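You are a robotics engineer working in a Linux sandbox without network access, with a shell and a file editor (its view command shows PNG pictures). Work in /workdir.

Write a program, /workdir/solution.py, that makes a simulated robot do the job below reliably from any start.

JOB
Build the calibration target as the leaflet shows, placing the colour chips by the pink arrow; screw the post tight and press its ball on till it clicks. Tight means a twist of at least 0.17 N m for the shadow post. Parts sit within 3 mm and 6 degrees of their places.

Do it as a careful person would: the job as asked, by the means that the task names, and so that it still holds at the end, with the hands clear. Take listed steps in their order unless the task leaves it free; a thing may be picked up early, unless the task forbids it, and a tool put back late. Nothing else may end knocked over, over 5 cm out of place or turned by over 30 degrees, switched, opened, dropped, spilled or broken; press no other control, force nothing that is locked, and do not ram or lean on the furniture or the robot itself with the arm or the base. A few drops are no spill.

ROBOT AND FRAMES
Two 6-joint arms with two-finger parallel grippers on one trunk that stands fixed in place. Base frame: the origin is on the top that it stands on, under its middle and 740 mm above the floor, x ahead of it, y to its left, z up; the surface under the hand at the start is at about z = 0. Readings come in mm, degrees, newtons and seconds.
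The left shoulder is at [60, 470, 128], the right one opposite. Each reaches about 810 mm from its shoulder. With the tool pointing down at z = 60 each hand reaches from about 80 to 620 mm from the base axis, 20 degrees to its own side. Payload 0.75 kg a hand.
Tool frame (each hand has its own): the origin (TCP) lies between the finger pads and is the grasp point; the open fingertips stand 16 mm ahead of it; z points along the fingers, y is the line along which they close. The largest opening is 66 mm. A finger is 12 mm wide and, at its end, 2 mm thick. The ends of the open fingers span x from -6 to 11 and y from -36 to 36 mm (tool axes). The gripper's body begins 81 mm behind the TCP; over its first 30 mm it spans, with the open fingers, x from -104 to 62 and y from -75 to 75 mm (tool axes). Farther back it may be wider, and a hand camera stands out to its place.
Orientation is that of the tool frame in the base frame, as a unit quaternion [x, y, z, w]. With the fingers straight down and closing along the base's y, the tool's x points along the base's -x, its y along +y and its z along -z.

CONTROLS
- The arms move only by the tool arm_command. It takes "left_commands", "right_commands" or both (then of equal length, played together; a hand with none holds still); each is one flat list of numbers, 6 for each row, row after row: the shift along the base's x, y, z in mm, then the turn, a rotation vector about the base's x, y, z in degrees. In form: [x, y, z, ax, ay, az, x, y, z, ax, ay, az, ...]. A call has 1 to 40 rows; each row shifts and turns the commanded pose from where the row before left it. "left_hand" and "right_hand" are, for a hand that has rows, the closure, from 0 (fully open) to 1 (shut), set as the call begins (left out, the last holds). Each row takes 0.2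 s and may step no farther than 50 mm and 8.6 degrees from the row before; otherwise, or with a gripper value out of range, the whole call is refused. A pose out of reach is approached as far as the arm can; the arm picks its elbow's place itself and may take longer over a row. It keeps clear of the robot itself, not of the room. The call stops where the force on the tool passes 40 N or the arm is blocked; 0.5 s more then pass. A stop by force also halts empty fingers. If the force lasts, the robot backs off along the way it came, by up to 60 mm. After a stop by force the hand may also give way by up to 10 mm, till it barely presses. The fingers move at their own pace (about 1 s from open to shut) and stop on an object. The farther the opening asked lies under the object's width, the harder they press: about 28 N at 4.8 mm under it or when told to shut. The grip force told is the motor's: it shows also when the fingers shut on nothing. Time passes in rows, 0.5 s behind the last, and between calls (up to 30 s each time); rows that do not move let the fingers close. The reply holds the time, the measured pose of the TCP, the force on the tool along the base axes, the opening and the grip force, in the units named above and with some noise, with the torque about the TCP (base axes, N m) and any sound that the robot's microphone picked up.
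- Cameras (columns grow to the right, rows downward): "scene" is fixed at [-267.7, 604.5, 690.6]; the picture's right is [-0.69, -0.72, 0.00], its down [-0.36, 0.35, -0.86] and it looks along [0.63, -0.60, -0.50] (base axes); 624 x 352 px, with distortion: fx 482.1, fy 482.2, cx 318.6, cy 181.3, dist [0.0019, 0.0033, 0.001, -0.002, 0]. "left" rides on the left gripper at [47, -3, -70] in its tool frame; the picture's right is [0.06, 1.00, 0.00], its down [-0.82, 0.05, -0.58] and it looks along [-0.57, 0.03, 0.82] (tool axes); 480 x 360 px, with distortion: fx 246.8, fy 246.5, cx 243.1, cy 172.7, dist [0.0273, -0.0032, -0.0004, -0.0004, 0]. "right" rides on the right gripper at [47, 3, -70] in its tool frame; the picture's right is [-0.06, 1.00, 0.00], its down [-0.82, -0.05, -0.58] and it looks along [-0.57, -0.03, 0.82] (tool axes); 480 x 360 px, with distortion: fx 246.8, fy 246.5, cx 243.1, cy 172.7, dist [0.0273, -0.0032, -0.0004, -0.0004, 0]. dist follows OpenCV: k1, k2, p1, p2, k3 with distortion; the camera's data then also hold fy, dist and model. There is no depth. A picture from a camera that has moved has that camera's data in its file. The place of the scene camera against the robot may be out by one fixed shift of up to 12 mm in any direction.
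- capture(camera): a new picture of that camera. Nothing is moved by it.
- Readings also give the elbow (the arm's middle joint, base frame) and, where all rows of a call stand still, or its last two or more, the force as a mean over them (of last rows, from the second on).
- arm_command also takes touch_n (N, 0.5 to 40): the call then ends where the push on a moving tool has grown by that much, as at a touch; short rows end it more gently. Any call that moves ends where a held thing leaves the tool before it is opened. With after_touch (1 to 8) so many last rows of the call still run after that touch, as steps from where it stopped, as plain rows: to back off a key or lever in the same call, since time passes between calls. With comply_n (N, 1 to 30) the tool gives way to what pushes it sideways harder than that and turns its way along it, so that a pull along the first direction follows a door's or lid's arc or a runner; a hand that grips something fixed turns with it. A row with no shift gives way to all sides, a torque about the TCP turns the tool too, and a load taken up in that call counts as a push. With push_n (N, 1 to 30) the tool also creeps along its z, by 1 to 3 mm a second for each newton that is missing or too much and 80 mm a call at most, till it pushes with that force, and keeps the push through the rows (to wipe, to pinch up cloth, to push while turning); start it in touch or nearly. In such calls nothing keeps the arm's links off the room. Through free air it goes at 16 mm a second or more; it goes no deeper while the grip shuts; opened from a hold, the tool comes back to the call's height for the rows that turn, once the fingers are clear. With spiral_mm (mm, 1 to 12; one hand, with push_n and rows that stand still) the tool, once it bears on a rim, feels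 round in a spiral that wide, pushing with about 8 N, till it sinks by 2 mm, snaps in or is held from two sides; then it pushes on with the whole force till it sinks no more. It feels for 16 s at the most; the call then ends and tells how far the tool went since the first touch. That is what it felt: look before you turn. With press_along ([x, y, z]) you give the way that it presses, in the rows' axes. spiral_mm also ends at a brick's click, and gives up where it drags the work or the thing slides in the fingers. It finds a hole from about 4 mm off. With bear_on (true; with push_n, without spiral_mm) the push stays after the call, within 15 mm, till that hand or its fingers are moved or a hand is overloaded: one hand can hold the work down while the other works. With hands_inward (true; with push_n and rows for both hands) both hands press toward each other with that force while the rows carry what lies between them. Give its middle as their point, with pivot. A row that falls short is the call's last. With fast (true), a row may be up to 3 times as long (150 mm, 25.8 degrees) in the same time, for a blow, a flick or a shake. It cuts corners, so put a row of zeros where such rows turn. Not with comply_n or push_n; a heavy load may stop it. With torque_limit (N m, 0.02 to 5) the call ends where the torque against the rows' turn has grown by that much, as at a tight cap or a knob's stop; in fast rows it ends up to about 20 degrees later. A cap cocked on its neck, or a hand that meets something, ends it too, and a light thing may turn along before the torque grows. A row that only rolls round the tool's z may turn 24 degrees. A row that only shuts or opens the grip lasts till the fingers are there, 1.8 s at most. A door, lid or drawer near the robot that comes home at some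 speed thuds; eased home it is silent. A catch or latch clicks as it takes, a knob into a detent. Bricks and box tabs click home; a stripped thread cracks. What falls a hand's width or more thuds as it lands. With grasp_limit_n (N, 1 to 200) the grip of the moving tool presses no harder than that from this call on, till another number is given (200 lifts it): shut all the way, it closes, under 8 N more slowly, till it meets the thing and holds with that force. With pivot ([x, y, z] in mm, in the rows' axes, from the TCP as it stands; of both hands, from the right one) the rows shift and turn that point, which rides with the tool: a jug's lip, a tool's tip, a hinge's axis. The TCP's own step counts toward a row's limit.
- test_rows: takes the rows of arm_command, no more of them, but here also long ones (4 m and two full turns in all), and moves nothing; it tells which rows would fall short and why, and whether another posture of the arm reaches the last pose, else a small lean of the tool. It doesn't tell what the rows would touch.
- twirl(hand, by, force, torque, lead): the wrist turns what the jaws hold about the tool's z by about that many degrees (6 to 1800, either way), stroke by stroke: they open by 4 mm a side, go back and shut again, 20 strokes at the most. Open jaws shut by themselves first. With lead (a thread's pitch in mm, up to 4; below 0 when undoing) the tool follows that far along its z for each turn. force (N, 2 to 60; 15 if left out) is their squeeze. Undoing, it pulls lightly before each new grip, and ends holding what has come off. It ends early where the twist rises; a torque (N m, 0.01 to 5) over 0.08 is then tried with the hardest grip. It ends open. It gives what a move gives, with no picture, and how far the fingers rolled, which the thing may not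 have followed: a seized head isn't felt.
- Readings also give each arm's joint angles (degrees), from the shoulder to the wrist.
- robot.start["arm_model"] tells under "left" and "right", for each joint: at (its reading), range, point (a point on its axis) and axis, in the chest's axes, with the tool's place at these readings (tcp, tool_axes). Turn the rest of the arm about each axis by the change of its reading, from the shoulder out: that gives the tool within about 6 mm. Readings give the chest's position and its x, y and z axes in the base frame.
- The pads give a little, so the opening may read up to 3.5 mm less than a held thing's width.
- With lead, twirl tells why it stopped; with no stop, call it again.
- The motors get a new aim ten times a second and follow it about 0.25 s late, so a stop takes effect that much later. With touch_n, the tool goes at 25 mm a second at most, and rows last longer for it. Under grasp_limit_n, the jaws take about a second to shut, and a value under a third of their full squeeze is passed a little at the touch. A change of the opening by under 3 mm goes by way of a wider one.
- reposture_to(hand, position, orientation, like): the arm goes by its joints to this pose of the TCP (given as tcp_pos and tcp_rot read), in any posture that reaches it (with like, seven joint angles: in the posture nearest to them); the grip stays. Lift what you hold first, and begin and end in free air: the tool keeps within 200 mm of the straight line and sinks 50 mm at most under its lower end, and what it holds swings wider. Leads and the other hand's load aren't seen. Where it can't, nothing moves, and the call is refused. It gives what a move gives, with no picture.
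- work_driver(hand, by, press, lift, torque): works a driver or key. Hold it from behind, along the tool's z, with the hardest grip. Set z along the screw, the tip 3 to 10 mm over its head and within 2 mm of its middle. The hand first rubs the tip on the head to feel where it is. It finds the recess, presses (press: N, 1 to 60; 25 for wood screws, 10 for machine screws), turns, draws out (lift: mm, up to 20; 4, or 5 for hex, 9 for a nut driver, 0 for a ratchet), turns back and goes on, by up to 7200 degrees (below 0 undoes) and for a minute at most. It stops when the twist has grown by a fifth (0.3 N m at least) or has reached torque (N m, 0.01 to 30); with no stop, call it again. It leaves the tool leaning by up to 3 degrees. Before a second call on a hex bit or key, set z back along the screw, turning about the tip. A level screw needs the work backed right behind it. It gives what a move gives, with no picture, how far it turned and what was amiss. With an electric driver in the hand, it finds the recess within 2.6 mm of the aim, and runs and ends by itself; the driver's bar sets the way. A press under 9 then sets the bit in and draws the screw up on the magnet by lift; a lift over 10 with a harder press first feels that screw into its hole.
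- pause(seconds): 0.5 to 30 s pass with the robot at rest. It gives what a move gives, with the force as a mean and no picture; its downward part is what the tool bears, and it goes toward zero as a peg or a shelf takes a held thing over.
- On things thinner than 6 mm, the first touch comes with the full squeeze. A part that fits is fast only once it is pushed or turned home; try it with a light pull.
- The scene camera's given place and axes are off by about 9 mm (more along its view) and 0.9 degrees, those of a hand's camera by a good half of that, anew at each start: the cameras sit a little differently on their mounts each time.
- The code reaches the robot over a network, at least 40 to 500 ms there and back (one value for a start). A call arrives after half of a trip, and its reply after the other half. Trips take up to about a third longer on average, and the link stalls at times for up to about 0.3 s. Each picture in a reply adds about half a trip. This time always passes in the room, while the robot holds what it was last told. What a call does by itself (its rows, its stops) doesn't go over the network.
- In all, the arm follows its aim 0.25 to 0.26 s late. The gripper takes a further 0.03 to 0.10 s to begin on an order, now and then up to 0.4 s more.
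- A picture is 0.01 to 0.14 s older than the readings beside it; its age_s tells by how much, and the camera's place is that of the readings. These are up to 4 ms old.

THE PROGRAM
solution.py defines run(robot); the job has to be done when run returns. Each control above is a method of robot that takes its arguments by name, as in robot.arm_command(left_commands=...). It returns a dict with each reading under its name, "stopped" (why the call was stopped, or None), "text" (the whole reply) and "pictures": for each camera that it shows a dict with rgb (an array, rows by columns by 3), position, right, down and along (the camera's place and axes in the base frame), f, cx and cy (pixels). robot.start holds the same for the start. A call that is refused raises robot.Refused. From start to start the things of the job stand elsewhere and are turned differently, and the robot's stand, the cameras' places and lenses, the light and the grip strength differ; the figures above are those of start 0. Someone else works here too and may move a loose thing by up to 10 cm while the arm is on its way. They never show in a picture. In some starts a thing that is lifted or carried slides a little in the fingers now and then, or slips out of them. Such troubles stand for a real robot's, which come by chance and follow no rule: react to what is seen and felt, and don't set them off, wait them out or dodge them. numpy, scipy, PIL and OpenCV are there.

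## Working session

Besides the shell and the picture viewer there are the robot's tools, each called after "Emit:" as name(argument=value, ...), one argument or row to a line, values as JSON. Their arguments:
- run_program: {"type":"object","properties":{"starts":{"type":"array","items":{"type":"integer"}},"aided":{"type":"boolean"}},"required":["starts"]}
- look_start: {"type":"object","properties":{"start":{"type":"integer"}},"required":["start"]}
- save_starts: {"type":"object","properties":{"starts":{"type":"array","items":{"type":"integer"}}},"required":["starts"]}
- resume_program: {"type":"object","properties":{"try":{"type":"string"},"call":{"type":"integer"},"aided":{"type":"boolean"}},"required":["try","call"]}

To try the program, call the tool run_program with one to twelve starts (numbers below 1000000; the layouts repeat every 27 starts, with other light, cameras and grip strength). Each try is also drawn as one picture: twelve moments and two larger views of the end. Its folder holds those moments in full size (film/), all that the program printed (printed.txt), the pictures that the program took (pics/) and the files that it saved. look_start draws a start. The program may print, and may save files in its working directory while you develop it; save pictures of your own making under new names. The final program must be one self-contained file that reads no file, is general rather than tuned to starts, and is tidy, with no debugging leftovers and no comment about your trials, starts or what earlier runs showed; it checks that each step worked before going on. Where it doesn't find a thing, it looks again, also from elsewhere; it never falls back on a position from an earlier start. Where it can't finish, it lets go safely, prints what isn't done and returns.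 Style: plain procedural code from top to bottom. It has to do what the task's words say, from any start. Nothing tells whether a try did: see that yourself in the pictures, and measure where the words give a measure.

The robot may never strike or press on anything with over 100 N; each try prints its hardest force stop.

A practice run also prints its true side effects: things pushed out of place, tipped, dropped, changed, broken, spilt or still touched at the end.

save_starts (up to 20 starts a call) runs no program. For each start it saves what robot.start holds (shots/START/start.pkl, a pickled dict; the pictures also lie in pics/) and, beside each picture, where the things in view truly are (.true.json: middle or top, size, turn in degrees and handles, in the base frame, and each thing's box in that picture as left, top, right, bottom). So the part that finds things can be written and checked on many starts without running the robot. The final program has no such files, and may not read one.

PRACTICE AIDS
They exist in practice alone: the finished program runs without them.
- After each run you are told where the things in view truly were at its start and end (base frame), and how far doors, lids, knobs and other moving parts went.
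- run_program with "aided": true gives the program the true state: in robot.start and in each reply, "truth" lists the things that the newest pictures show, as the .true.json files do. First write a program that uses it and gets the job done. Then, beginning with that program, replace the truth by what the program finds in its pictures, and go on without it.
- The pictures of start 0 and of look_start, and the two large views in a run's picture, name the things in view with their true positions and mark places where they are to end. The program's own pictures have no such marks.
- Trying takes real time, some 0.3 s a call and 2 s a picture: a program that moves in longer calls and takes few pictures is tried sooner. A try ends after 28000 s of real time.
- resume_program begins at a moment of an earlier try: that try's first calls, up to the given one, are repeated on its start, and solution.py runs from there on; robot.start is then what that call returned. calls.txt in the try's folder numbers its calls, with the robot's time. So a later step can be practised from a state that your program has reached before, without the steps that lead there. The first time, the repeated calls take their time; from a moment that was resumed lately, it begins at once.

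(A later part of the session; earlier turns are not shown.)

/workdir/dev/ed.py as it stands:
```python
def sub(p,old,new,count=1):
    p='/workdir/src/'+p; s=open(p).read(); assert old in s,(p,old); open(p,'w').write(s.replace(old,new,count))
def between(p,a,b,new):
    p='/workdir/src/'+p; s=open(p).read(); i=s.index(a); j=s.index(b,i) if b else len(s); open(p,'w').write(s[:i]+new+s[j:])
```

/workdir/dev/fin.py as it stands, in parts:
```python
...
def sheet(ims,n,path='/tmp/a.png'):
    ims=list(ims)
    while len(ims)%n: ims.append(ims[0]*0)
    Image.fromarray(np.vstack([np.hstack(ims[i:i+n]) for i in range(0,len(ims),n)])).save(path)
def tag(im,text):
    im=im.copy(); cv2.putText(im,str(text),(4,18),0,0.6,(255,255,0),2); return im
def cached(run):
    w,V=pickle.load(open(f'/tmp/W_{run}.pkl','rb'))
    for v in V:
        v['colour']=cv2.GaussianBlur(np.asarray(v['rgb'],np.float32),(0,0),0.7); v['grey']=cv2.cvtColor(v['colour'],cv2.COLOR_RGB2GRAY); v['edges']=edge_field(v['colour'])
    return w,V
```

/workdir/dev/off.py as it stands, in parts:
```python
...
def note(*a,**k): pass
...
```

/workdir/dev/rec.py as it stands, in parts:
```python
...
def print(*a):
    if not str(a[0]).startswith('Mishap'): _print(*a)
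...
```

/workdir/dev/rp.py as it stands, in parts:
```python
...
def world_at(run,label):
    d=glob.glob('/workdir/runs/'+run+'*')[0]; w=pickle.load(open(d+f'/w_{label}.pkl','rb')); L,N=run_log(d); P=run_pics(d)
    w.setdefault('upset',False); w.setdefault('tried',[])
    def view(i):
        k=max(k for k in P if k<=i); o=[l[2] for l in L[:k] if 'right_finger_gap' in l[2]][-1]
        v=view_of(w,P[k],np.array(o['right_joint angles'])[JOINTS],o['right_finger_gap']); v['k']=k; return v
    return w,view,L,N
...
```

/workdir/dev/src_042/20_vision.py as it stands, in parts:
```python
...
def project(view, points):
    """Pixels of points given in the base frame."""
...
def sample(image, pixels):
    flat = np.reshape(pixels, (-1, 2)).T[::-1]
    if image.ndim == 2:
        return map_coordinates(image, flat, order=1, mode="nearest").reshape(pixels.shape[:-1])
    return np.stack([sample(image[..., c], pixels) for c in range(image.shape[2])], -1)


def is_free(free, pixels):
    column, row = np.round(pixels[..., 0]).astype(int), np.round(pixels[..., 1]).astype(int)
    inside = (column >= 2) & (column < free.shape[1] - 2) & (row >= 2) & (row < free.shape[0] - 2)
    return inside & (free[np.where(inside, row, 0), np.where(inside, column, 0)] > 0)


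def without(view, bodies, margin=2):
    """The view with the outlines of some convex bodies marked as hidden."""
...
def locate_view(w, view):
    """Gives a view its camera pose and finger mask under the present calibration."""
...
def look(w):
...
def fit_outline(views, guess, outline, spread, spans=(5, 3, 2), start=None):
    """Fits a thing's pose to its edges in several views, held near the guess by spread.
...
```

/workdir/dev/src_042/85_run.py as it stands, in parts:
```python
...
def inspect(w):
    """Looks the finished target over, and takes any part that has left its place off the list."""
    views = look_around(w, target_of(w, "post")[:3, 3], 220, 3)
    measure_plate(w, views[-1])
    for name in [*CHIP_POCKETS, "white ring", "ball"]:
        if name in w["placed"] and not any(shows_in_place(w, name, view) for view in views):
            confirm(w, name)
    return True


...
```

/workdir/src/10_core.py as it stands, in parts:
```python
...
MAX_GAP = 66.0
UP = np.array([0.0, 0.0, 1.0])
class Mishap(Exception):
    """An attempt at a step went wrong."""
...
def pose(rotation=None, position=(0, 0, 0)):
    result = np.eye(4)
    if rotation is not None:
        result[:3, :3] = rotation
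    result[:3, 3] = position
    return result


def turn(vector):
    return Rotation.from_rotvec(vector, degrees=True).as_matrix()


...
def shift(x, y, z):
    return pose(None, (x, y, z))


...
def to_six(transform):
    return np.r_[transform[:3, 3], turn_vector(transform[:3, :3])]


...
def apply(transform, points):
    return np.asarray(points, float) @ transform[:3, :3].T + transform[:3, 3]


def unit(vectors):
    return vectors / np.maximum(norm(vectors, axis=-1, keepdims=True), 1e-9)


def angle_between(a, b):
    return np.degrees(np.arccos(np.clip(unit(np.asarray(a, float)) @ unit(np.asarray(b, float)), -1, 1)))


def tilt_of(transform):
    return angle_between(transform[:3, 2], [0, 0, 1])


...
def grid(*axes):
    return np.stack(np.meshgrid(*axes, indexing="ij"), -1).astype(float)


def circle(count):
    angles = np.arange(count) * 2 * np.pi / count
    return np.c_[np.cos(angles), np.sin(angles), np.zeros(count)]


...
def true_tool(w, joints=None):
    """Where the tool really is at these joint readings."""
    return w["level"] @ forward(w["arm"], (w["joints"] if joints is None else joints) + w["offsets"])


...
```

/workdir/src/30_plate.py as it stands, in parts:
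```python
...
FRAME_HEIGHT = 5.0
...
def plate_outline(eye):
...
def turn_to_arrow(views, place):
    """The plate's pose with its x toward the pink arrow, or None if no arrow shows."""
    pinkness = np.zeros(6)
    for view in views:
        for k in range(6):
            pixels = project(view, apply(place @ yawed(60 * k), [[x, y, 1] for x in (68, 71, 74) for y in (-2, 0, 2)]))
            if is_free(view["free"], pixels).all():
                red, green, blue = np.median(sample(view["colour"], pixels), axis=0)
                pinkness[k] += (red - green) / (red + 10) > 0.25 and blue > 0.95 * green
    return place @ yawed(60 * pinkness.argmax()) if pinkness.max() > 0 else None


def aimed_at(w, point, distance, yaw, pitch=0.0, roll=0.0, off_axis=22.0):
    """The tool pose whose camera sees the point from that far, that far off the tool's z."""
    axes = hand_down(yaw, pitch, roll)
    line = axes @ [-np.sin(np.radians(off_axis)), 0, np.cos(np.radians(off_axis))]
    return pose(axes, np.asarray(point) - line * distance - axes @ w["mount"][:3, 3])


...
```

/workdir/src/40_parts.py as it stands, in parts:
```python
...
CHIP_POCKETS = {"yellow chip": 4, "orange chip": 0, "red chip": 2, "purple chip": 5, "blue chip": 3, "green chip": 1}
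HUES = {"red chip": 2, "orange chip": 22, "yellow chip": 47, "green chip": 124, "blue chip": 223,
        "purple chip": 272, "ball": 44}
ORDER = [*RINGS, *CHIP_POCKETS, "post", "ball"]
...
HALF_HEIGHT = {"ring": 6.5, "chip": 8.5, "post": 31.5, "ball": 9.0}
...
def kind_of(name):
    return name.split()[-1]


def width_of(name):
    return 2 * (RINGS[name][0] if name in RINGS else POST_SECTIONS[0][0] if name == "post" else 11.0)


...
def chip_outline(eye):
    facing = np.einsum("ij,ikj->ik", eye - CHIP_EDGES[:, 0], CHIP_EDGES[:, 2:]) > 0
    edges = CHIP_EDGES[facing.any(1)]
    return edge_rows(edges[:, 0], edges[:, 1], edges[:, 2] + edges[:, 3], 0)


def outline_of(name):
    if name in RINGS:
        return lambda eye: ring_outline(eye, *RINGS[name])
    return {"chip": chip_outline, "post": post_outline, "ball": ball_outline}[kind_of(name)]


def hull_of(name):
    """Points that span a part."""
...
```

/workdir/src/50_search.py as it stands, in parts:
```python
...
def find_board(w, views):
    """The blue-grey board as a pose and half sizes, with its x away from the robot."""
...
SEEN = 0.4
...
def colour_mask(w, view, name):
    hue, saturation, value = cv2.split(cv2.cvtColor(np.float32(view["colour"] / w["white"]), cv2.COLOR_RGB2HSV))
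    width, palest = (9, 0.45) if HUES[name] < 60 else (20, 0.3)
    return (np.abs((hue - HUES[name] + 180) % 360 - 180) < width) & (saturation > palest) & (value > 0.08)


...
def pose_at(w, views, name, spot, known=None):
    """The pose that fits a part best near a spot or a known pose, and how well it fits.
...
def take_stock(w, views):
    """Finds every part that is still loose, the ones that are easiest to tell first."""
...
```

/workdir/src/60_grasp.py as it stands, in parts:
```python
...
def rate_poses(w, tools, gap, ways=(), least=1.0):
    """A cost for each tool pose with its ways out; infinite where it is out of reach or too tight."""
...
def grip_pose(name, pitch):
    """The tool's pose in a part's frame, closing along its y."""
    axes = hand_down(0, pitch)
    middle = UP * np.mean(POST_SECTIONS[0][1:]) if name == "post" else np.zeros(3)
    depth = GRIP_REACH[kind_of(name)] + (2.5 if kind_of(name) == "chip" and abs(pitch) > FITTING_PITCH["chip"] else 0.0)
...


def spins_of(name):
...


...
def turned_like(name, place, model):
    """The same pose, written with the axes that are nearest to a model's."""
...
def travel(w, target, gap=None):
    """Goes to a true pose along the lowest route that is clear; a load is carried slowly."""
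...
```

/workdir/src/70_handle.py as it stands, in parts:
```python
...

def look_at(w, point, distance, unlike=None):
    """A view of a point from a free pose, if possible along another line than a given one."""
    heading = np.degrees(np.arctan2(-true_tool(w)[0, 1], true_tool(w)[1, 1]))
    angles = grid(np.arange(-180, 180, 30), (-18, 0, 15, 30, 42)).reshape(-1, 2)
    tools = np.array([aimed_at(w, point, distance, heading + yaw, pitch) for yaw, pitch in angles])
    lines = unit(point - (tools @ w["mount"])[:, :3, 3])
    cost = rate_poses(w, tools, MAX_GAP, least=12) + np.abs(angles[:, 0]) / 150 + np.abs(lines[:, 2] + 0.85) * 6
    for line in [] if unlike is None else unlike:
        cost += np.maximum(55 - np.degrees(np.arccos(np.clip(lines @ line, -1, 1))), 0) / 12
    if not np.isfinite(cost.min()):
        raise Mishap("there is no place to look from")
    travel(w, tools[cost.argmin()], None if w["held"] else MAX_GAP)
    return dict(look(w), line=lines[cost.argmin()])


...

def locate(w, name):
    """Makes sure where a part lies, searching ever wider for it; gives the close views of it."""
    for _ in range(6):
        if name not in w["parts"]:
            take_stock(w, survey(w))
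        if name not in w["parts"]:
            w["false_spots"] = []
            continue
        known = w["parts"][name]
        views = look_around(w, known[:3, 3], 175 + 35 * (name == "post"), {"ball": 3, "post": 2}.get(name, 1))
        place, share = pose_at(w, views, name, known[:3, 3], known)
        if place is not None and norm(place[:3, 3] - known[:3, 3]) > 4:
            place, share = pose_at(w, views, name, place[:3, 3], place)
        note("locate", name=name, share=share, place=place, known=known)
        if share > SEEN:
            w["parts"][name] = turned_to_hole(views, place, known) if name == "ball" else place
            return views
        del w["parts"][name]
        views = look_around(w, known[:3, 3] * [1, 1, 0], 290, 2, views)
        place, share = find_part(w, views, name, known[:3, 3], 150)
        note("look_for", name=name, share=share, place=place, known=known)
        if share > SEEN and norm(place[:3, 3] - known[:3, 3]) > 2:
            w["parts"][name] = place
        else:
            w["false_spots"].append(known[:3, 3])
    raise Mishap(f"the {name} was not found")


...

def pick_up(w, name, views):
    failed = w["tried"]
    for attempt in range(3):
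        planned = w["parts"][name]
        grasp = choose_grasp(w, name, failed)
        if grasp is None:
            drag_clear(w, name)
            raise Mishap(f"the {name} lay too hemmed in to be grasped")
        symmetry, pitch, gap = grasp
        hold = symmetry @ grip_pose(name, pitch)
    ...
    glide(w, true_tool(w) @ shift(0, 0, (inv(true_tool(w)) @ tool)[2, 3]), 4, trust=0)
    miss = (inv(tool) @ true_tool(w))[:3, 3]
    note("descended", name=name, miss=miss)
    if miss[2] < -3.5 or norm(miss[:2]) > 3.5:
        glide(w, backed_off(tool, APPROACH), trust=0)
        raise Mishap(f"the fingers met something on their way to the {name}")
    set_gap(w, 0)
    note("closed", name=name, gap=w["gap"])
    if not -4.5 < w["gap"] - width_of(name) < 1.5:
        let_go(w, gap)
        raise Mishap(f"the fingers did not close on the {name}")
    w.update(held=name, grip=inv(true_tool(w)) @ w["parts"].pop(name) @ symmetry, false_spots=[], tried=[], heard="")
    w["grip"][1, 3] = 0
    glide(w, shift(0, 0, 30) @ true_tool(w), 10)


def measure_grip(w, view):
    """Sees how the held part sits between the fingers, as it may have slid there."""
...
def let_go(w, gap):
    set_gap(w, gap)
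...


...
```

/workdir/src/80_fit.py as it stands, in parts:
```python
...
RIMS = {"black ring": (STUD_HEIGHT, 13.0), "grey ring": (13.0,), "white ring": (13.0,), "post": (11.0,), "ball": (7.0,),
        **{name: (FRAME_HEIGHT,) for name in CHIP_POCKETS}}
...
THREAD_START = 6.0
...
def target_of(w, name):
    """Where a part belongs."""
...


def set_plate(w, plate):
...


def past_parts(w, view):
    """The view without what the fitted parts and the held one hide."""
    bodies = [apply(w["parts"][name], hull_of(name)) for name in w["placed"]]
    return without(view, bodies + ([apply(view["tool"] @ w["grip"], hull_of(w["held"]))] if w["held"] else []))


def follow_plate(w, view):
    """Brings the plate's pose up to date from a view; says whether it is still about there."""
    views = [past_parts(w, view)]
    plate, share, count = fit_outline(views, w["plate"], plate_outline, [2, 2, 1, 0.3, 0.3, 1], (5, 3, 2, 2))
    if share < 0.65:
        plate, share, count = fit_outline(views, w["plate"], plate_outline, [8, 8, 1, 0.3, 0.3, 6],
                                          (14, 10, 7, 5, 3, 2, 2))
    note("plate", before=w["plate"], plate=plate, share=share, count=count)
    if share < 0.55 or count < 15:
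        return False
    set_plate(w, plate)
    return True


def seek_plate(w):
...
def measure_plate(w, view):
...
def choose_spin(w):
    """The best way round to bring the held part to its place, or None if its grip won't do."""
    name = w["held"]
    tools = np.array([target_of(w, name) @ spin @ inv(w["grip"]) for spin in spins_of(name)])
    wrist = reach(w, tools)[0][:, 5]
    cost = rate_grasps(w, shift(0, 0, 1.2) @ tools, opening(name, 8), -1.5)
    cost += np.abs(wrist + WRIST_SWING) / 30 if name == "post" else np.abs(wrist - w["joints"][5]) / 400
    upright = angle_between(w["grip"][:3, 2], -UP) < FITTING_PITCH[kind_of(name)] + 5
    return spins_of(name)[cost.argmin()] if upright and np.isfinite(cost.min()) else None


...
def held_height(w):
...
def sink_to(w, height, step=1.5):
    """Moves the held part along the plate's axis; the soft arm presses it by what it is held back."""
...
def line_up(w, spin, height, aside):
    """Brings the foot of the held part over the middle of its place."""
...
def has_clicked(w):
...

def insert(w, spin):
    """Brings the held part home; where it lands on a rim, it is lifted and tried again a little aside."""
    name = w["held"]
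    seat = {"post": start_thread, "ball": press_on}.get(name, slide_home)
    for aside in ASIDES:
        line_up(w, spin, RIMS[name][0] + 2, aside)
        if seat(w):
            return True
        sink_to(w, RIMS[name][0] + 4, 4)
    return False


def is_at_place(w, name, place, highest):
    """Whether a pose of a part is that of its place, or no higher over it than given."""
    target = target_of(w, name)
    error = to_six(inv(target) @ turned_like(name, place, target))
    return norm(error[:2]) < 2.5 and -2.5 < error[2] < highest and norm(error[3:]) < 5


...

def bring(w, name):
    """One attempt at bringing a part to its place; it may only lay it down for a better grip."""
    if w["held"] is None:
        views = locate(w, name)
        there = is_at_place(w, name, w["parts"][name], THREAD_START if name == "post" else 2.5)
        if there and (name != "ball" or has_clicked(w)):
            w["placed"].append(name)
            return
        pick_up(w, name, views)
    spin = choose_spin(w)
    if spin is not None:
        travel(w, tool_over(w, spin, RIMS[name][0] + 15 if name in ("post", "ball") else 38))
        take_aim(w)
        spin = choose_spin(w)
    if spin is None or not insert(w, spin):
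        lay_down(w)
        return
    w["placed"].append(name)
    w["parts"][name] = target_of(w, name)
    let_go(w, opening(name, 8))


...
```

```bash
cd /workdir/dev; sed -n 244,290p ../runs/043_start129/calls.txt | awk '{printf "%s:%s:%s ",$1,$2,substr($4,1,3)}'; echo; cat > t4.py <<'E'
from fin import *
w,V=cached('043_start129'); name='blue chip'; ims=[]
w['placed']=ORDER[:7]; set_plate(w,w['plate'])
for v in V:
    if v['call'] not in (248,254,257,267,273,277,281,286): continue
    v['gap']=21 if v['call']<286 else 30; locate_view(w,v)
    w['held']=name if v['call']<286 else None
    if w['held']:
        best=(0,None)
        for pitch in (-15,-7.5,0,7.5,15):
            w['grip']=inv(grip_pose(name,pitch)); measure_grip(w,v)
            s=fit_outline([dict(v,camera=w['mount'])],w['grip'],chip_outline,[.5]*6,(2,))[1]
            if s>best[0]: best=(s,w['grip'])
        w['grip']=best[1]
    before=w['plate']; pv=past_parts(w,v)
    p,s,c=fit_outline([pv],before,plate_outline,[2,2,1,.3,.3,1],(5,3,2,2))
    p2,s2,c2=fit_outline([pv],before,plate_outline,[4,4,4,3,3,3],(8,5,3,2,2))
    if s>0.55: set_plate(w,p)
    T=target_of(w,name); rel=inv(T)@v['tool']@w['grip']; rel=turned_like(name,rel,np.eye(4))
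    print(v['call'],'plate',round(s,2),round(c),to_six(inv(before)@p),'| free',round(s2,2),to_six(inv(before)@p2),'| chip',round(best[0],2),to_six(rel))
    im=v['rgb'].copy(); rows=plate_outline(apply(inv(p),v['camera'][:3,3])); px=project(v,apply(p,rows[:,:3]))
    for q,ok in zip(px,is_free(pv['free'],px)):
        if ok: cv2.circle(im,tuple(np.round(q).astype(int).tolist()),1,(255,0,0),-1)
    ims.append(tag(im,v['call']))
sheet(ims,4)
E
python3 t4.py
```

```text
244:524.5:arm 245:526.0:arm 246:528.0:arm 247:531.5:arm 248:532.0:cap 249:534.6:arm 250:536.9:arm 251:539.2:arm 252:541.7:arm 253:544.1:arm 254:544.5:cap 255:547.3:arm 256:549.6:arm 257:550.0:cap 258:552.2:arm 259:554.9:arm 260:555.3:cap 261:560.1:arm 262:560.5:cap 263:569.4:arm 264:569.8:cap 265:571.8:arm 266:577.3:arm 267:577.8:cap 268:580.6:arm 269:583.0:arm 270:585.4:arm 271:587.7:arm 272:590.0:arm 273:590.5:cap 274:593.0:arm 275:595.4:arm 276:597.7:arm 277:598.3:cap 278:601.0:arm 279:603.5:arm 280:605.8:arm 281:606.3:cap 282:608.4:arm 283:610.2:arm 284:611.6:arm 285:613.7:arm 286:614.2:cap 287:618.1:arm 288:618.5:cap 289:622.7:arm 290:623.1:cap 
248 plate 0.85 54 [-0.05 -0.24  0.31 -0.06  0.02  0.  ] | free 0.85 [-0.05 -0.27  0.41 -0.24  0.2   0.06] | chip 0.77 [ 0.16 -0.29 42.03 -1.    0.36  0.94]
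254 plate 0.68 24 [ 0.15 -0.   -0.22 -0.    0.05 -0.11] | free 0.68 [ 0.14  0.01 -0.28  0.02  0.15 -0.1 ] | chip 0.73 [-0.58 -0.3   6.95  9.45 -0.08  0.08]
257 plate 0.55 18 [-0.15  0.28 -0.06  0.08  0.01 -0.04] | free 0.59 [-0.26  0.42  0.32  0.54 -0.34  0.08] | chip 0.81 [-0.73 -0.95  6.44  0.13  0.06  0.14]
267 plate 0.85 66 [ 0.03  0.25  0.11 -0.08  0.06  0.18] | free 0.84 [ 0.07  0.19  0.35 -0.31  0.32  0.31] | chip 0.79 [-0.05 -1.45 41.71 -6.07  0.56  0.3 ]
273 plate 0.73 20 [-0.17 -0.4  -0.02 -0.   -0.   -0.26] | free 0.74 [-0.14 -0.42 -0.03 -0.03 -0.02 -0.29] | chip 0.63 [-1.11  1.29  7.65  1.28  0.86  1.46]
277 plate 0.6 19 [-0.02 -0.18  0.02  0.02  0.01 -0.05] | free 0.62 [ 0.02 -0.25 -0.07  0.14  0.11 -0.07] | chip 0.73 [-0.41 -0.46  6.23  9.07  0.35  0.55]
281 plate 0.61 20 [ 0.11  0.66 -0.06  0.01 -0.    0.14] | free 0.6 [ 0.06  0.76 -0.13  0.15  0.03  0.21] | chip 0.78 [-0.02 -0.68  7.42  0.16  0.39 -0.31]
286 plate 0.65 57 [ 0.08 -0.04  0.08 -0.11 -0.06  0.03] | free 0.66 [ 0.06 -0.    0.1  -0.5  -0.23  0.06] | chip 0.78 [ 1.03 10.05 42.22 -0.56  0.23 -0.79]
```

View /tmp/a.png

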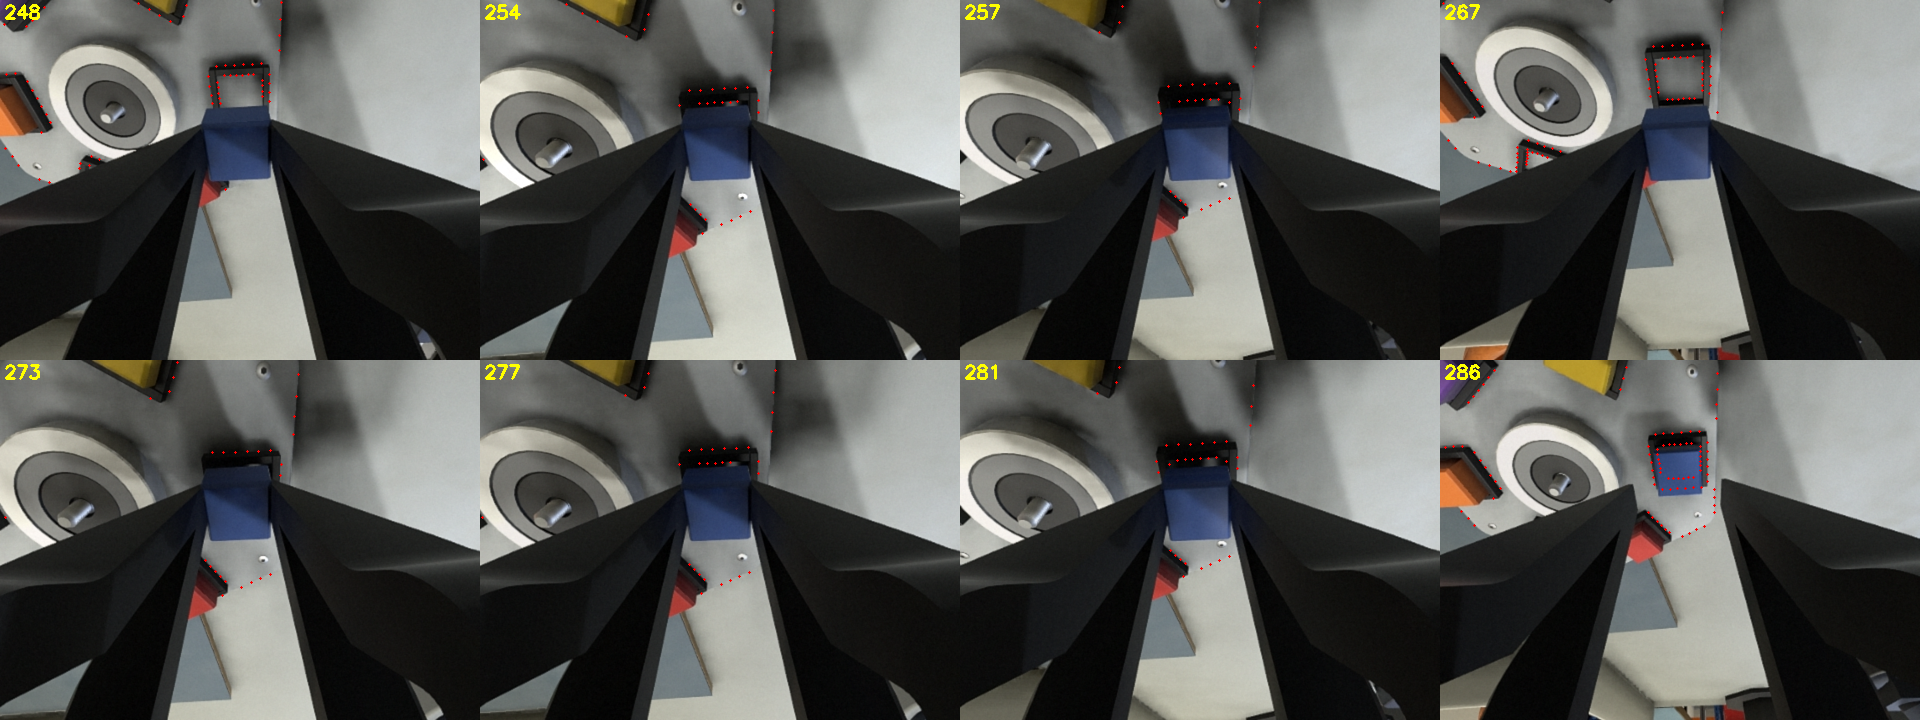

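```bash
cd /workdir; python3 - <<'E'
import sys; sys.path.insert(0,'dev')
from ed import *
between('80_fit.py','def past_parts(w, view):','def follow_plate','''def past_parts(w, view, but=None):
    """The view without what the fitted parts and the held one hide."""
    bodies = [apply(w["parts"][name], hull_of(name)) for name in w["placed"] if name != but]
    return without(view, bodies + ([apply(view["tool"] @ w["grip"], hull_of(w["held"]))] if w["held"] else []))


''')
sub('80_fit.py','''        return False
    set_plate(w, plate)
    return True
''','''        return False
    view["plate"] = plate
    set_plate(w, plate)
    return True
''')
between('80_fit.py','def is_at_place(','def bring(','''def is_at_place(w, name, place, highest, steepest=5):
    """Whether a pose of a part is that of its place, or no higher over it than given."""
    target = target_of(w, name)
    error = to_six(inv(target) @ turned_like(name, place, target))
    return norm(error[:2]) < 2.5 and -2.5 < error[2] < highest and norm(error[3:]) < steepest


def chip_top_outline(eye):
    rows = chip_outline(eye)
    return rows[rows[:, 2] > FRAME_HEIGHT - HALF_HEIGHT["chip"]]


def lies_in_pocket(w, name, views):
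    """Whether a chip lies flat in its pocket; it takes views from two sides to tell one cocked on the frame."""
    target = target_of(w, name)
    views = [past_parts(w, view, name) for view in views]
    starts = [np.eye(4), shift(0, 0, FRAME_HEIGHT)] + [pose(turn(10 * about), 1.7 * UP) for about in circle(4)]
    fits = [fit_outline(views, target, chip_top_outline, [2, 2, 2, 10, 10, 3], (4, 3, 2, 2), target @ start)
            for start in starts]
    place, share, _ = max(fits, key=lambda fit: fit[1])
    note("verify", name=name, share=share, error=to_six(inv(target) @ place), views=len(views))
    return len(views) > 1 and share > SEEN and is_at_place(w, name, place, 0.9, 6)


def sits_on_middle(w, name, view, highest):
    """Whether the view shows a ring, the post or the ball at its place rather than anywhere above it."""
    target = target_of(w, name)
    fits = [fit_outline([view], target @ shift(0, 0, height), outline_of(name), [1, 1, 1, 2, 2, 2], (4, 3, 2, 2))
            for height in np.arange(0, 13, 2.5)]
    place, share, _ = max(fits, key=lambda fit: fit[1])
    note("verify", name=name, share=share, error=to_six(inv(target) @ turned_like(name, place, target)), first=fits[0][1])
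    return share > SEEN and is_at_place(w, name, place, highest)


def shows_colour(w, name, view):
    top = project(view, apply(target_of(w, name), 5 * circle(8) + UP * HALF_HEIGHT[kind_of(name)] * (name != "ball")))
    return (sample(np.float32(colour_mask(w, view, name)), top) * is_free(view["free"], top)).sum() >= 3


def shows_in_place(w, name, views, highest=2.5):
    """Whether views in which the plate was measured show a part at its place, by outline and colour."""
    views = [dict(view, camera=w["plate"] @ inv(view["plate"]) @ view["camera"]) for view in views]
    if name in HUES and not any(shows_colour(w, name, view) for view in views):
        return False
    if name in CHIP_POCKETS:
        return lies_in_pocket(w, name, views)
    return any(sits_on_middle(w, name, view, highest) for view in views)


def confirm(w, name, highest=2.5):
    """Checks a part that was let go at its place, if need be from other sides as well."""
    views, point = [], target_of(w, name)[:3, 3]
    for _ in range(3):
        views.append(look_at(w, point, 175, views) if views else look(w))
        measure_plate(w, views[-1])
        if shows_in_place(w, name, views, highest):
            return
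    w["placed"].remove(name)
    raise Mishap(f"the {name} does not sit right")


''')
sub('80_fit.py','''        there = is_at_place(w, name, w["parts"][name], THREAD_START if name == "post" else 2.5)
        if there and (name != "ball" or has_clicked(w)):
''','''        fast = name == "post" or name == "ball" and has_clicked(w)
        if fast and is_at_place(w, name, w["parts"][name], THREAD_START):
''')
between('70_handle.py','def look_at(','def locate(','''def look_at(w, point, distance, earlier=()):
    """A view of a point from a free pose, if possible along another line than some earlier views."""
    heading = np.degrees(np.arctan2(-true_tool(w)[0, 1], true_tool(w)[1, 1]))
    angles = grid(np.arange(-180, 180, 30), (-18, 0, 15, 30, 42)).reshape(-1, 2)
    tools = np.array([aimed_at(w, point, distance, heading + yaw, pitch) for yaw, pitch in angles])
    lines = unit(point - (tools @ w["mount"])[:, :3, 3])
    cost = rate_poses(w, tools, MAX_GAP, least=12) + np.abs(angles[:, 0]) / 150 + np.abs(lines[:, 2] + 0.85) * 6
    for view in earlier:
        cost += np.maximum(55 - angle_between(lines, point - view["camera"][:3, 3]), 0) / 12
    if not np.isfinite(cost.min()):
        raise Mishap("there is no place to look from")
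    travel(w, tools[cost.argmin()], None if w["held"] else MAX_GAP)
    return look(w)


def look_around(w, point, distance, count, earlier=()):
    """Adds views of a point to some earlier ones, each along a line of its own."""
    views = list(earlier)
    for _ in range(count):
        views.append(look_at(w, point, distance, views))
    return views


''')
sub('85_run.py','''    measure_plate(w, views[-1])
    for name in [*CHIP_POCKETS, "white ring", "ball"]:
        if name in w["placed"] and not any(shows_in_place(w, name, view) for view in views):
''','''    for view in views:
        measure_plate(w, view)
    for name in [*CHIP_POCKETS, "ball"]:
        if name in w["placed"] and not shows_in_place(w, name, views):
''')
E
grep -n '"line"' src/*; cd dev; cat > seat3.py <<'E'
import off
from rp import *
NOTES=[]
off.note=lambda k,**n: NOTES.append(n)
R={}
for d in sorted(glob.glob('/workdir/runs/033_*')):
    run=os.path.basename(d); w,view,L,N=world_at(run,'ball')
    plates={i:n['plate'] for i,k,n in N if k=='plate' and n['share']>0.55}; caps=[i for i,l in enumerate(L) if l[0]=='capture']
    for i,k,n in N:
        if k=='verify' and 'chip' not in n['name'] and i<caps[-1]:
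            v=view(i); set_plate(w,plates[i]); ok=sits_on_middle(w,n['name'],v,6 if n['name']=='post' else 2.5)
            R.setdefault(n['name'],[]).append((ok,round(NOTES[-1]['share'],2),round(NOTES[-1]['first'],2),round(NOTES[-1]['error'][2],1)))
    ends=[dict(view(i),plate=plates.get(i)) for i in caps[-3:]]
    for v in ends: follow_plate(w,v)
    res=[]
    for name in [*CHIP_POCKETS,'ball']:
        ok=shows_in_place(w,name,ends); e=NOTES[-1]; res.append(f"{'ok' if ok else 'NO'} {e['share']:.2f} z{e['error'][2]:.1f} t{norm(e['error'][3:]):.0f}")
    print(run,res,flush=True)
for k,v in R.items(): print(k,sum(x[0] for x in v),len(v),'min share',min(x[1] for x in v),[x for x in v if not x[0]])
E
python3 seat3.py
```

```text
033_start28 ['ok 0.69 z-0.5 t2', 'NO 0.67 z-0.5 t7', 'NO 0.62 z-0.3 t6', 'ok 0.63 z-0.1 t4', 'ok 0.64 z-0.9 t1', 'ok 0.66 z-0.7 t2', 'ok 0.93 z-0.6 t0']
033_start36 ['ok 0.68 z-0.6 t3', 'ok 0.66 z0.1 t6', 'ok 0.63 z-0.6 t1', 'ok 0.62 z-0.8 t1', 'ok 0.61 z-0.5 t3', 'ok 0.62 z-0.2 t6', 'ok 0.96 z-0.4 t0']
033_start39 ['NO 0.70 z-0.6 t7', 'NO 0.69 z-0.7 t7', 'NO 0.69 z-1.1 t9', 'ok 0.65 z-0.3 t2', 'ok 0.65 z-0.9 t3', 'ok 0.68 z-1.0 t2', 'ok 0.87 z-0.6 t0']
033_start57 ['ok 0.67 z-0.7 t3', 'NO 0.66 z-0.4 t7', 'ok 0.62 z-0.7 t2', 'ok 0.63 z-0.8 t2', 'ok 0.63 z-0.8 t3', 'NO 0.59 z-0.4 t6', 'ok 0.93 z-0.5 t0']
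033_start59 ['ok 0.67 z-0.9 t4', 'ok 0.61 z-0.8 t4', 'ok 0.62 z-0.9 t3', 'ok 0.59 z-1.3 t3', 'NO 0.58 z-0.7 t6', 'NO 0.60 z-0.8 t6', 'ok 0.73 z-0.6 t0']
033_start64 ['ok 0.66 z-0.7 t4', 'ok 0.65 z-0.4 t6', 'ok 0.65 z-0.7 t2', 'ok 0.63 z-1.0 t2', 'ok 0.64 z-0.8 t3', 'NO 0.59 z-0.5 t7', 'ok 0.92 z-0.6 t0']
033_start65 ['ok 0.67 z-1.1 t4', 'ok 0.63 z0.2 t6', 'ok 0.63 z-0.9 t3', 'ok 0.63 z-1.1 t2', 'ok 0.64 z-0.8 t5', 'NO 0.60 z-0.0 t8', 'ok 0.90 z-0.8 t0']
033_start67 ['ok 0.69 z-0.6 t2', 'ok 0.67 z-0.8 t3', 'ok 0.66 z-0.6 t2', 'ok 0.66 z-0.7 t2', 'ok 0.64 z-0.5 t4', 'ok 0.67 z-0.7 t2', 'ok 0.90 z-0.6 t0']
033_start70 ['ok 0.65 z-0.8 t3', 'NO 0.62 z-0.6 t7', 'ok 0.59 z-0.3 t3', 'ok 0.57 z-1.1 t2', 'NO 0.62 z-0.7 t6', 'ok 0.59 z-0.5 t5', 'ok 0.78 z-0.7 t0']
033_start73 ['ok 0.67 z-0.9 t4', 'ok 0.63 z-0.3 t5', 'ok 0.61 z-0.5 t2', 'ok 0.61 z-1.0 t2', 'ok 0.64 z-1.0 t2', 'NO 0.57 z-0.6 t6', 'ok 0.86 z-0.6 t0']
033_start77 ['ok 0.65 z-0.7 t4', 'NO 0.67 z-0.1 t6', 'ok 0.66 z-0.5 t3', 'ok 0.64 z-0.8 t2', 'ok 0.67 z-1.1 t2', 'ok 0.63 z0.2 t4', 'ok 0.94 z-0.5 t0']
033_start78 ['ok 0.64 z-0.9 t4', 'NO 0.65 z-0.7 t6', 'ok 0.58 z-0.1 t4', 'ok 0.59 z-0.8 t3', 'NO 0.61 z-0.5 t7', 'NO 0.60 z-0.5 t7', 'ok 0.88 z-0.6 t0']
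black ring 12 12 min share 0.59 []
grey ring 12 12 min share 0.67 []
white ring 13 13 min share 0.77 []
post 24 29 min share 0.39 [(False, 0.42, 0.38, 7.8), (False, 0.42, 0.38, 7.8), (False, 0.42, 0.38, 7.8), (False, 0.41, 0.39, 7.7), (False, 0.39, 0.35, 7.3)]
ball 12 12 min share 0.78 []
```

```bash
cd /workdir; python3 - <<'E'
import pickle,glob,numpy as np
np.set_printoptions(precision=1,suppress=True,linewidth=200)
for d in sorted(glob.glob('/workdir/runs/033_*')):
    L,N=pickle.load(open(d+'/log.pkl','rb'))
    print(d[-7:],[(i,k,round(float(n['height']),1)) if k=='thread' else (i,round(float(n['share']),2),round(float(n['error'][2]),1)) for i,k,n in N if k=='thread' or k=='verify' and n['name']=='post'])
E
```

```text
start28 [(252, 'thread', 2.7), (255, 0.62, 2.6), (339, 0.65, -0.2), (393, 0.62, -0.5)]
start36 [(266, 'thread', 2.0), (269, 0.62, 2.7), (355, 0.65, -0.4), (385, 0.53, -0.1)]
start39 [(310, 'thread', 2.6), (313, 0.59, 2.4), (410, 0.6, -0.6), (484, 0.45, -0.3)]
start57 [(303, 'thread', 2.3), (306, 0.63, 2.3), (393, 0.69, -0.4), (424, 0.54, -0.2)]
start59 [(275, 'thread', 2.4), (278, 0.62, 2.4), (381, 0.59, -0.4), (413, 0.47, -0.4)]
start64 [(264, 'thread', 2.6), (267, 0.66, 4.3), (356, 0.67, -0.3), (386, 0.53, 0.1)]
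start65 [(320, 'thread', 2.0), (323, 0.6, 0.6), (413, 0.62, -0.4), (451, 0.44, -0.2), (451, 0.43, -0.2), (451, 0.38, -0.5), (452, 0.39, -0.7), (454, 0.35, -0.7), (456, 0.48, -0.4)]
start67 [(277, 'thread', 2.6), (280, 0.62, 2.4), (370, 0.64, -0.4), (404, 0.48, -0.0)]
start70 [(308, 'thread', 2.3), (311, 0.63, 2.4), (399, 0.66, -0.7), (434, 0.46, -0.2)]
start73 [(264, 'thread', 2.2), (267, 0.62, 2.3), (354, 0.68, -0.4), (407, 0.49, -0.2)]
start77 [(264, 'thread', 3.0), (267, 0.64, 2.8), (361, 0.62, -0.4), (393, 0.56, -0.0)]
start78 [(295, 'thread', 2.3), (298, 0.58, 2.6), (386, 0.57, -0.1), (418, 0.49, -0.2)]
```

```bash
cd /workdir; sed -i 's/is_at_place(w, name, place, 0.9, 6)/is_at_place(w, name, place, 0.9, 12)/' src/80_fit.py; cd dev; cat > t5.py <<'E'
from fin import *
w,V=cached('043_start123'); find_board(w,V[:16]); take_stock(w,V[:16]); P=w['parts']['red chip']; print(P[:3,3],tilt_of(P),w['board'][:3,3])
ims=[]
for v in V[16:]:
    d=norm(v['camera'][:3,3]-P[:3,3])
    if d<200 and is_free(np.ones_like(v['free']),project(v,P[:3,3])):
        p,s=pose_at(w,[v],'red chip',P[:3,3],P); t=v['tool']
        print(v['call'],v['t'],round(d),'share',round(s,2),None if p is None else (p[:3,3],round(tilt_of(p)),to_six(inv(t)@turned_like('red chip',p,t@inv(grip_pose('red chip',0))))),'tool z',t[:3,2])
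        ims.append(tag(v['rgb'],v['call']))
sheet(ims[:8],4)
E
python3 t5.py
```

```text
[508.7    7.74  18.16] 0.03644564550090076 [ 360.99 -237.71    9.97]
155 324.6 172 share 0.67 (array([508.51,   7.96,  17.32]), 0, array([ -21.39,   -2.87,   92.55,  -48.78, -158.53,    6.03])) tool z [ 0.12  0.22 -0.97]
157 333.7 133 share 0.63 (array([510.2 ,   9.86,  12.26]), 12, array([ -6.01,  -3.05,  62.5 ,  41.05, 155.35,   4.11])) tool z [ 0.21  0.46 -0.86]
167 355.0 180 share 0.68 (array([508.61,   8.55,  17.59]), 1, array([ -18.07,    1.87,  101.73,   44.84, -159.98,   -5.52])) tool z [ 0.21  0.15 -0.97]
169 363.8 134 share 0.57 (array([511.29,  10.51,  11.94]), 18, array([ -4.81,   2.42,  64.55, -39.44, 160.39,  -0.24])) tool z [ 0.44  0.3  -0.85]
180 387.8 178 share 0.64 (array([509.32,   7.55,  17.98]), 0, array([ -10.63,    2.02,  102.6 ,  -40.54, -144.27,   11.11])) tool z [ 0.24  0.45 -0.86]
182 397.0 131 share 0.62 (array([509.95,   8.47,  16.96]), 0, array([ -0.03,   0.56,  57.38,  37.77, 145.09,  10.7 ])) tool z [ 0.22  0.46 -0.86]
188 408.3 111 share 0.46 (array([508.46,   5.7 ,  23.14]), 25, array([ -9.53,  -0.59,  23.43,  -4.26, 150.57,  33.  ])) tool z [ 0.19  0.45 -0.87]
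264 552.5 197 share 0.44 (array([502.92,  13.22,  25.65]), 90, array([-87.16,  39.6 ,  64.38, -26.2 , 102.41,  86.24])) tool z [ 0.12  0.05 -0.99]
```

View /tmp/a.png

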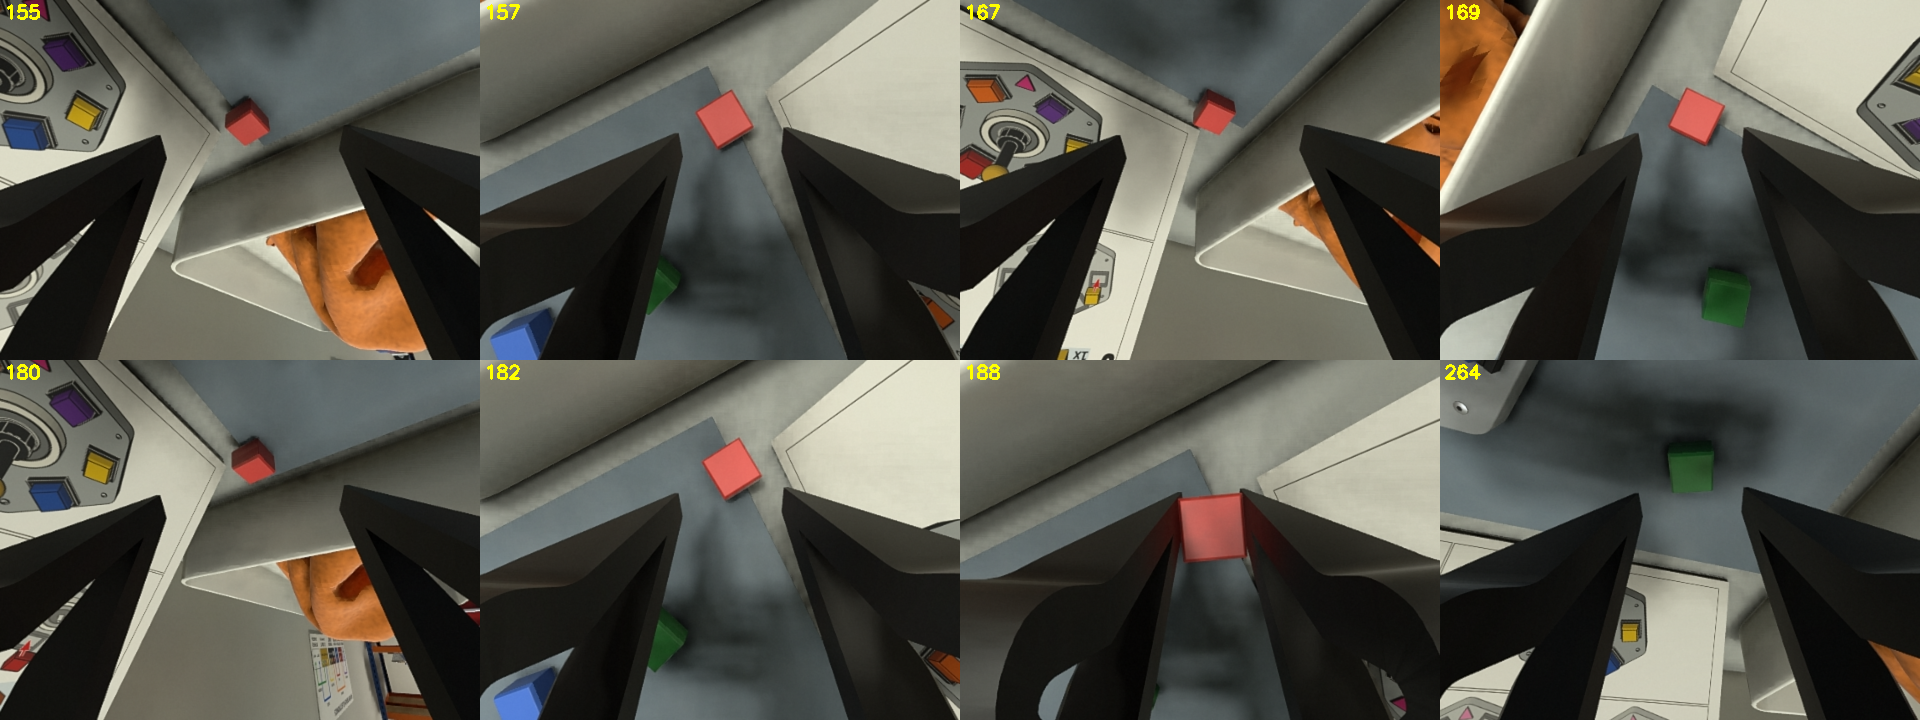

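```bash
cd /workdir; python3 - <<'E'
import sys; sys.path.insert(0,'dev')
from ed import *
sub('70_handle.py','''    if not -4.5 < w["gap"] - width_of(name) < 1.5:
        let_go(w, gap)
        raise Mishap(f"the fingers did not close on the {name}")
    w.update(held=name, grip=inv(true_tool(w)) @ w["parts"].pop(name) @ symmetry, false_spots=[], tried=[], heard="")
''','''    span = np.ptp(apply(inv(tool) @ place, hull_of(name))[:, 1])
    if not width_of(name) - 4.5 < w["gap"] < max(span, width_of(name)) + 1.5:
        let_go(w, gap)
        raise Mishap(f"the fingers did not close on the {name}")
    held = turned_like(name, place, place @ symmetry) if is_askew(w, name) else place @ symmetry
    del w["parts"][name]
    w.update(held=name, grip=inv(true_tool(w)) @ held, false_spots=[], tried=[], heard="")
''')
sub('70_handle.py','''def pick_up(w, name, views):
''','''def is_askew(w, name):
    """Whether the shut fingers have a part by its corners."""
    return w["gap"] > width_of(name) + 1.5


def pick_up(w, name, views):
    """Grasps a part after a last look at it from just above, and lifts it."""
''')
sub('80_fit.py','''    return spins_of(name)[cost.argmin()] if upright and np.isfinite(cost.min()) else None
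''','''    return spins_of(name)[cost.argmin()] if upright and not is_askew(w, name) and np.isfinite(cost.min()) else None
''')
sub('80_fit.py','''def insert(w, spin):''','''def insert(w, spin):''')
open('dev/exp24.py','w').write('''

_RNG=np.random.default_rng(7); _DONE=set(); _insert=insert
def insert(w,spin):
    name=w['held']
    if name not in CHIP_POCKETS or name in _DONE: return _insert(w,spin)
    _DONE.add(name); a=_RNG.integers(4)*np.pi/2; size=_RNG.uniform(1.6,2.3); aside=size*np.array([np.cos(a),np.sin(a)])
    line_up(w,spin,RIMS[name][0]+2,aside); sink_to(w,1.7,2); sink_to(w,-1.3,2)
    print(name,'forced, h',round(held_height(w),1)); return True
''')
E
bash dev/build.sh dev/exp24.py
```

```text
1936 solution.py
```

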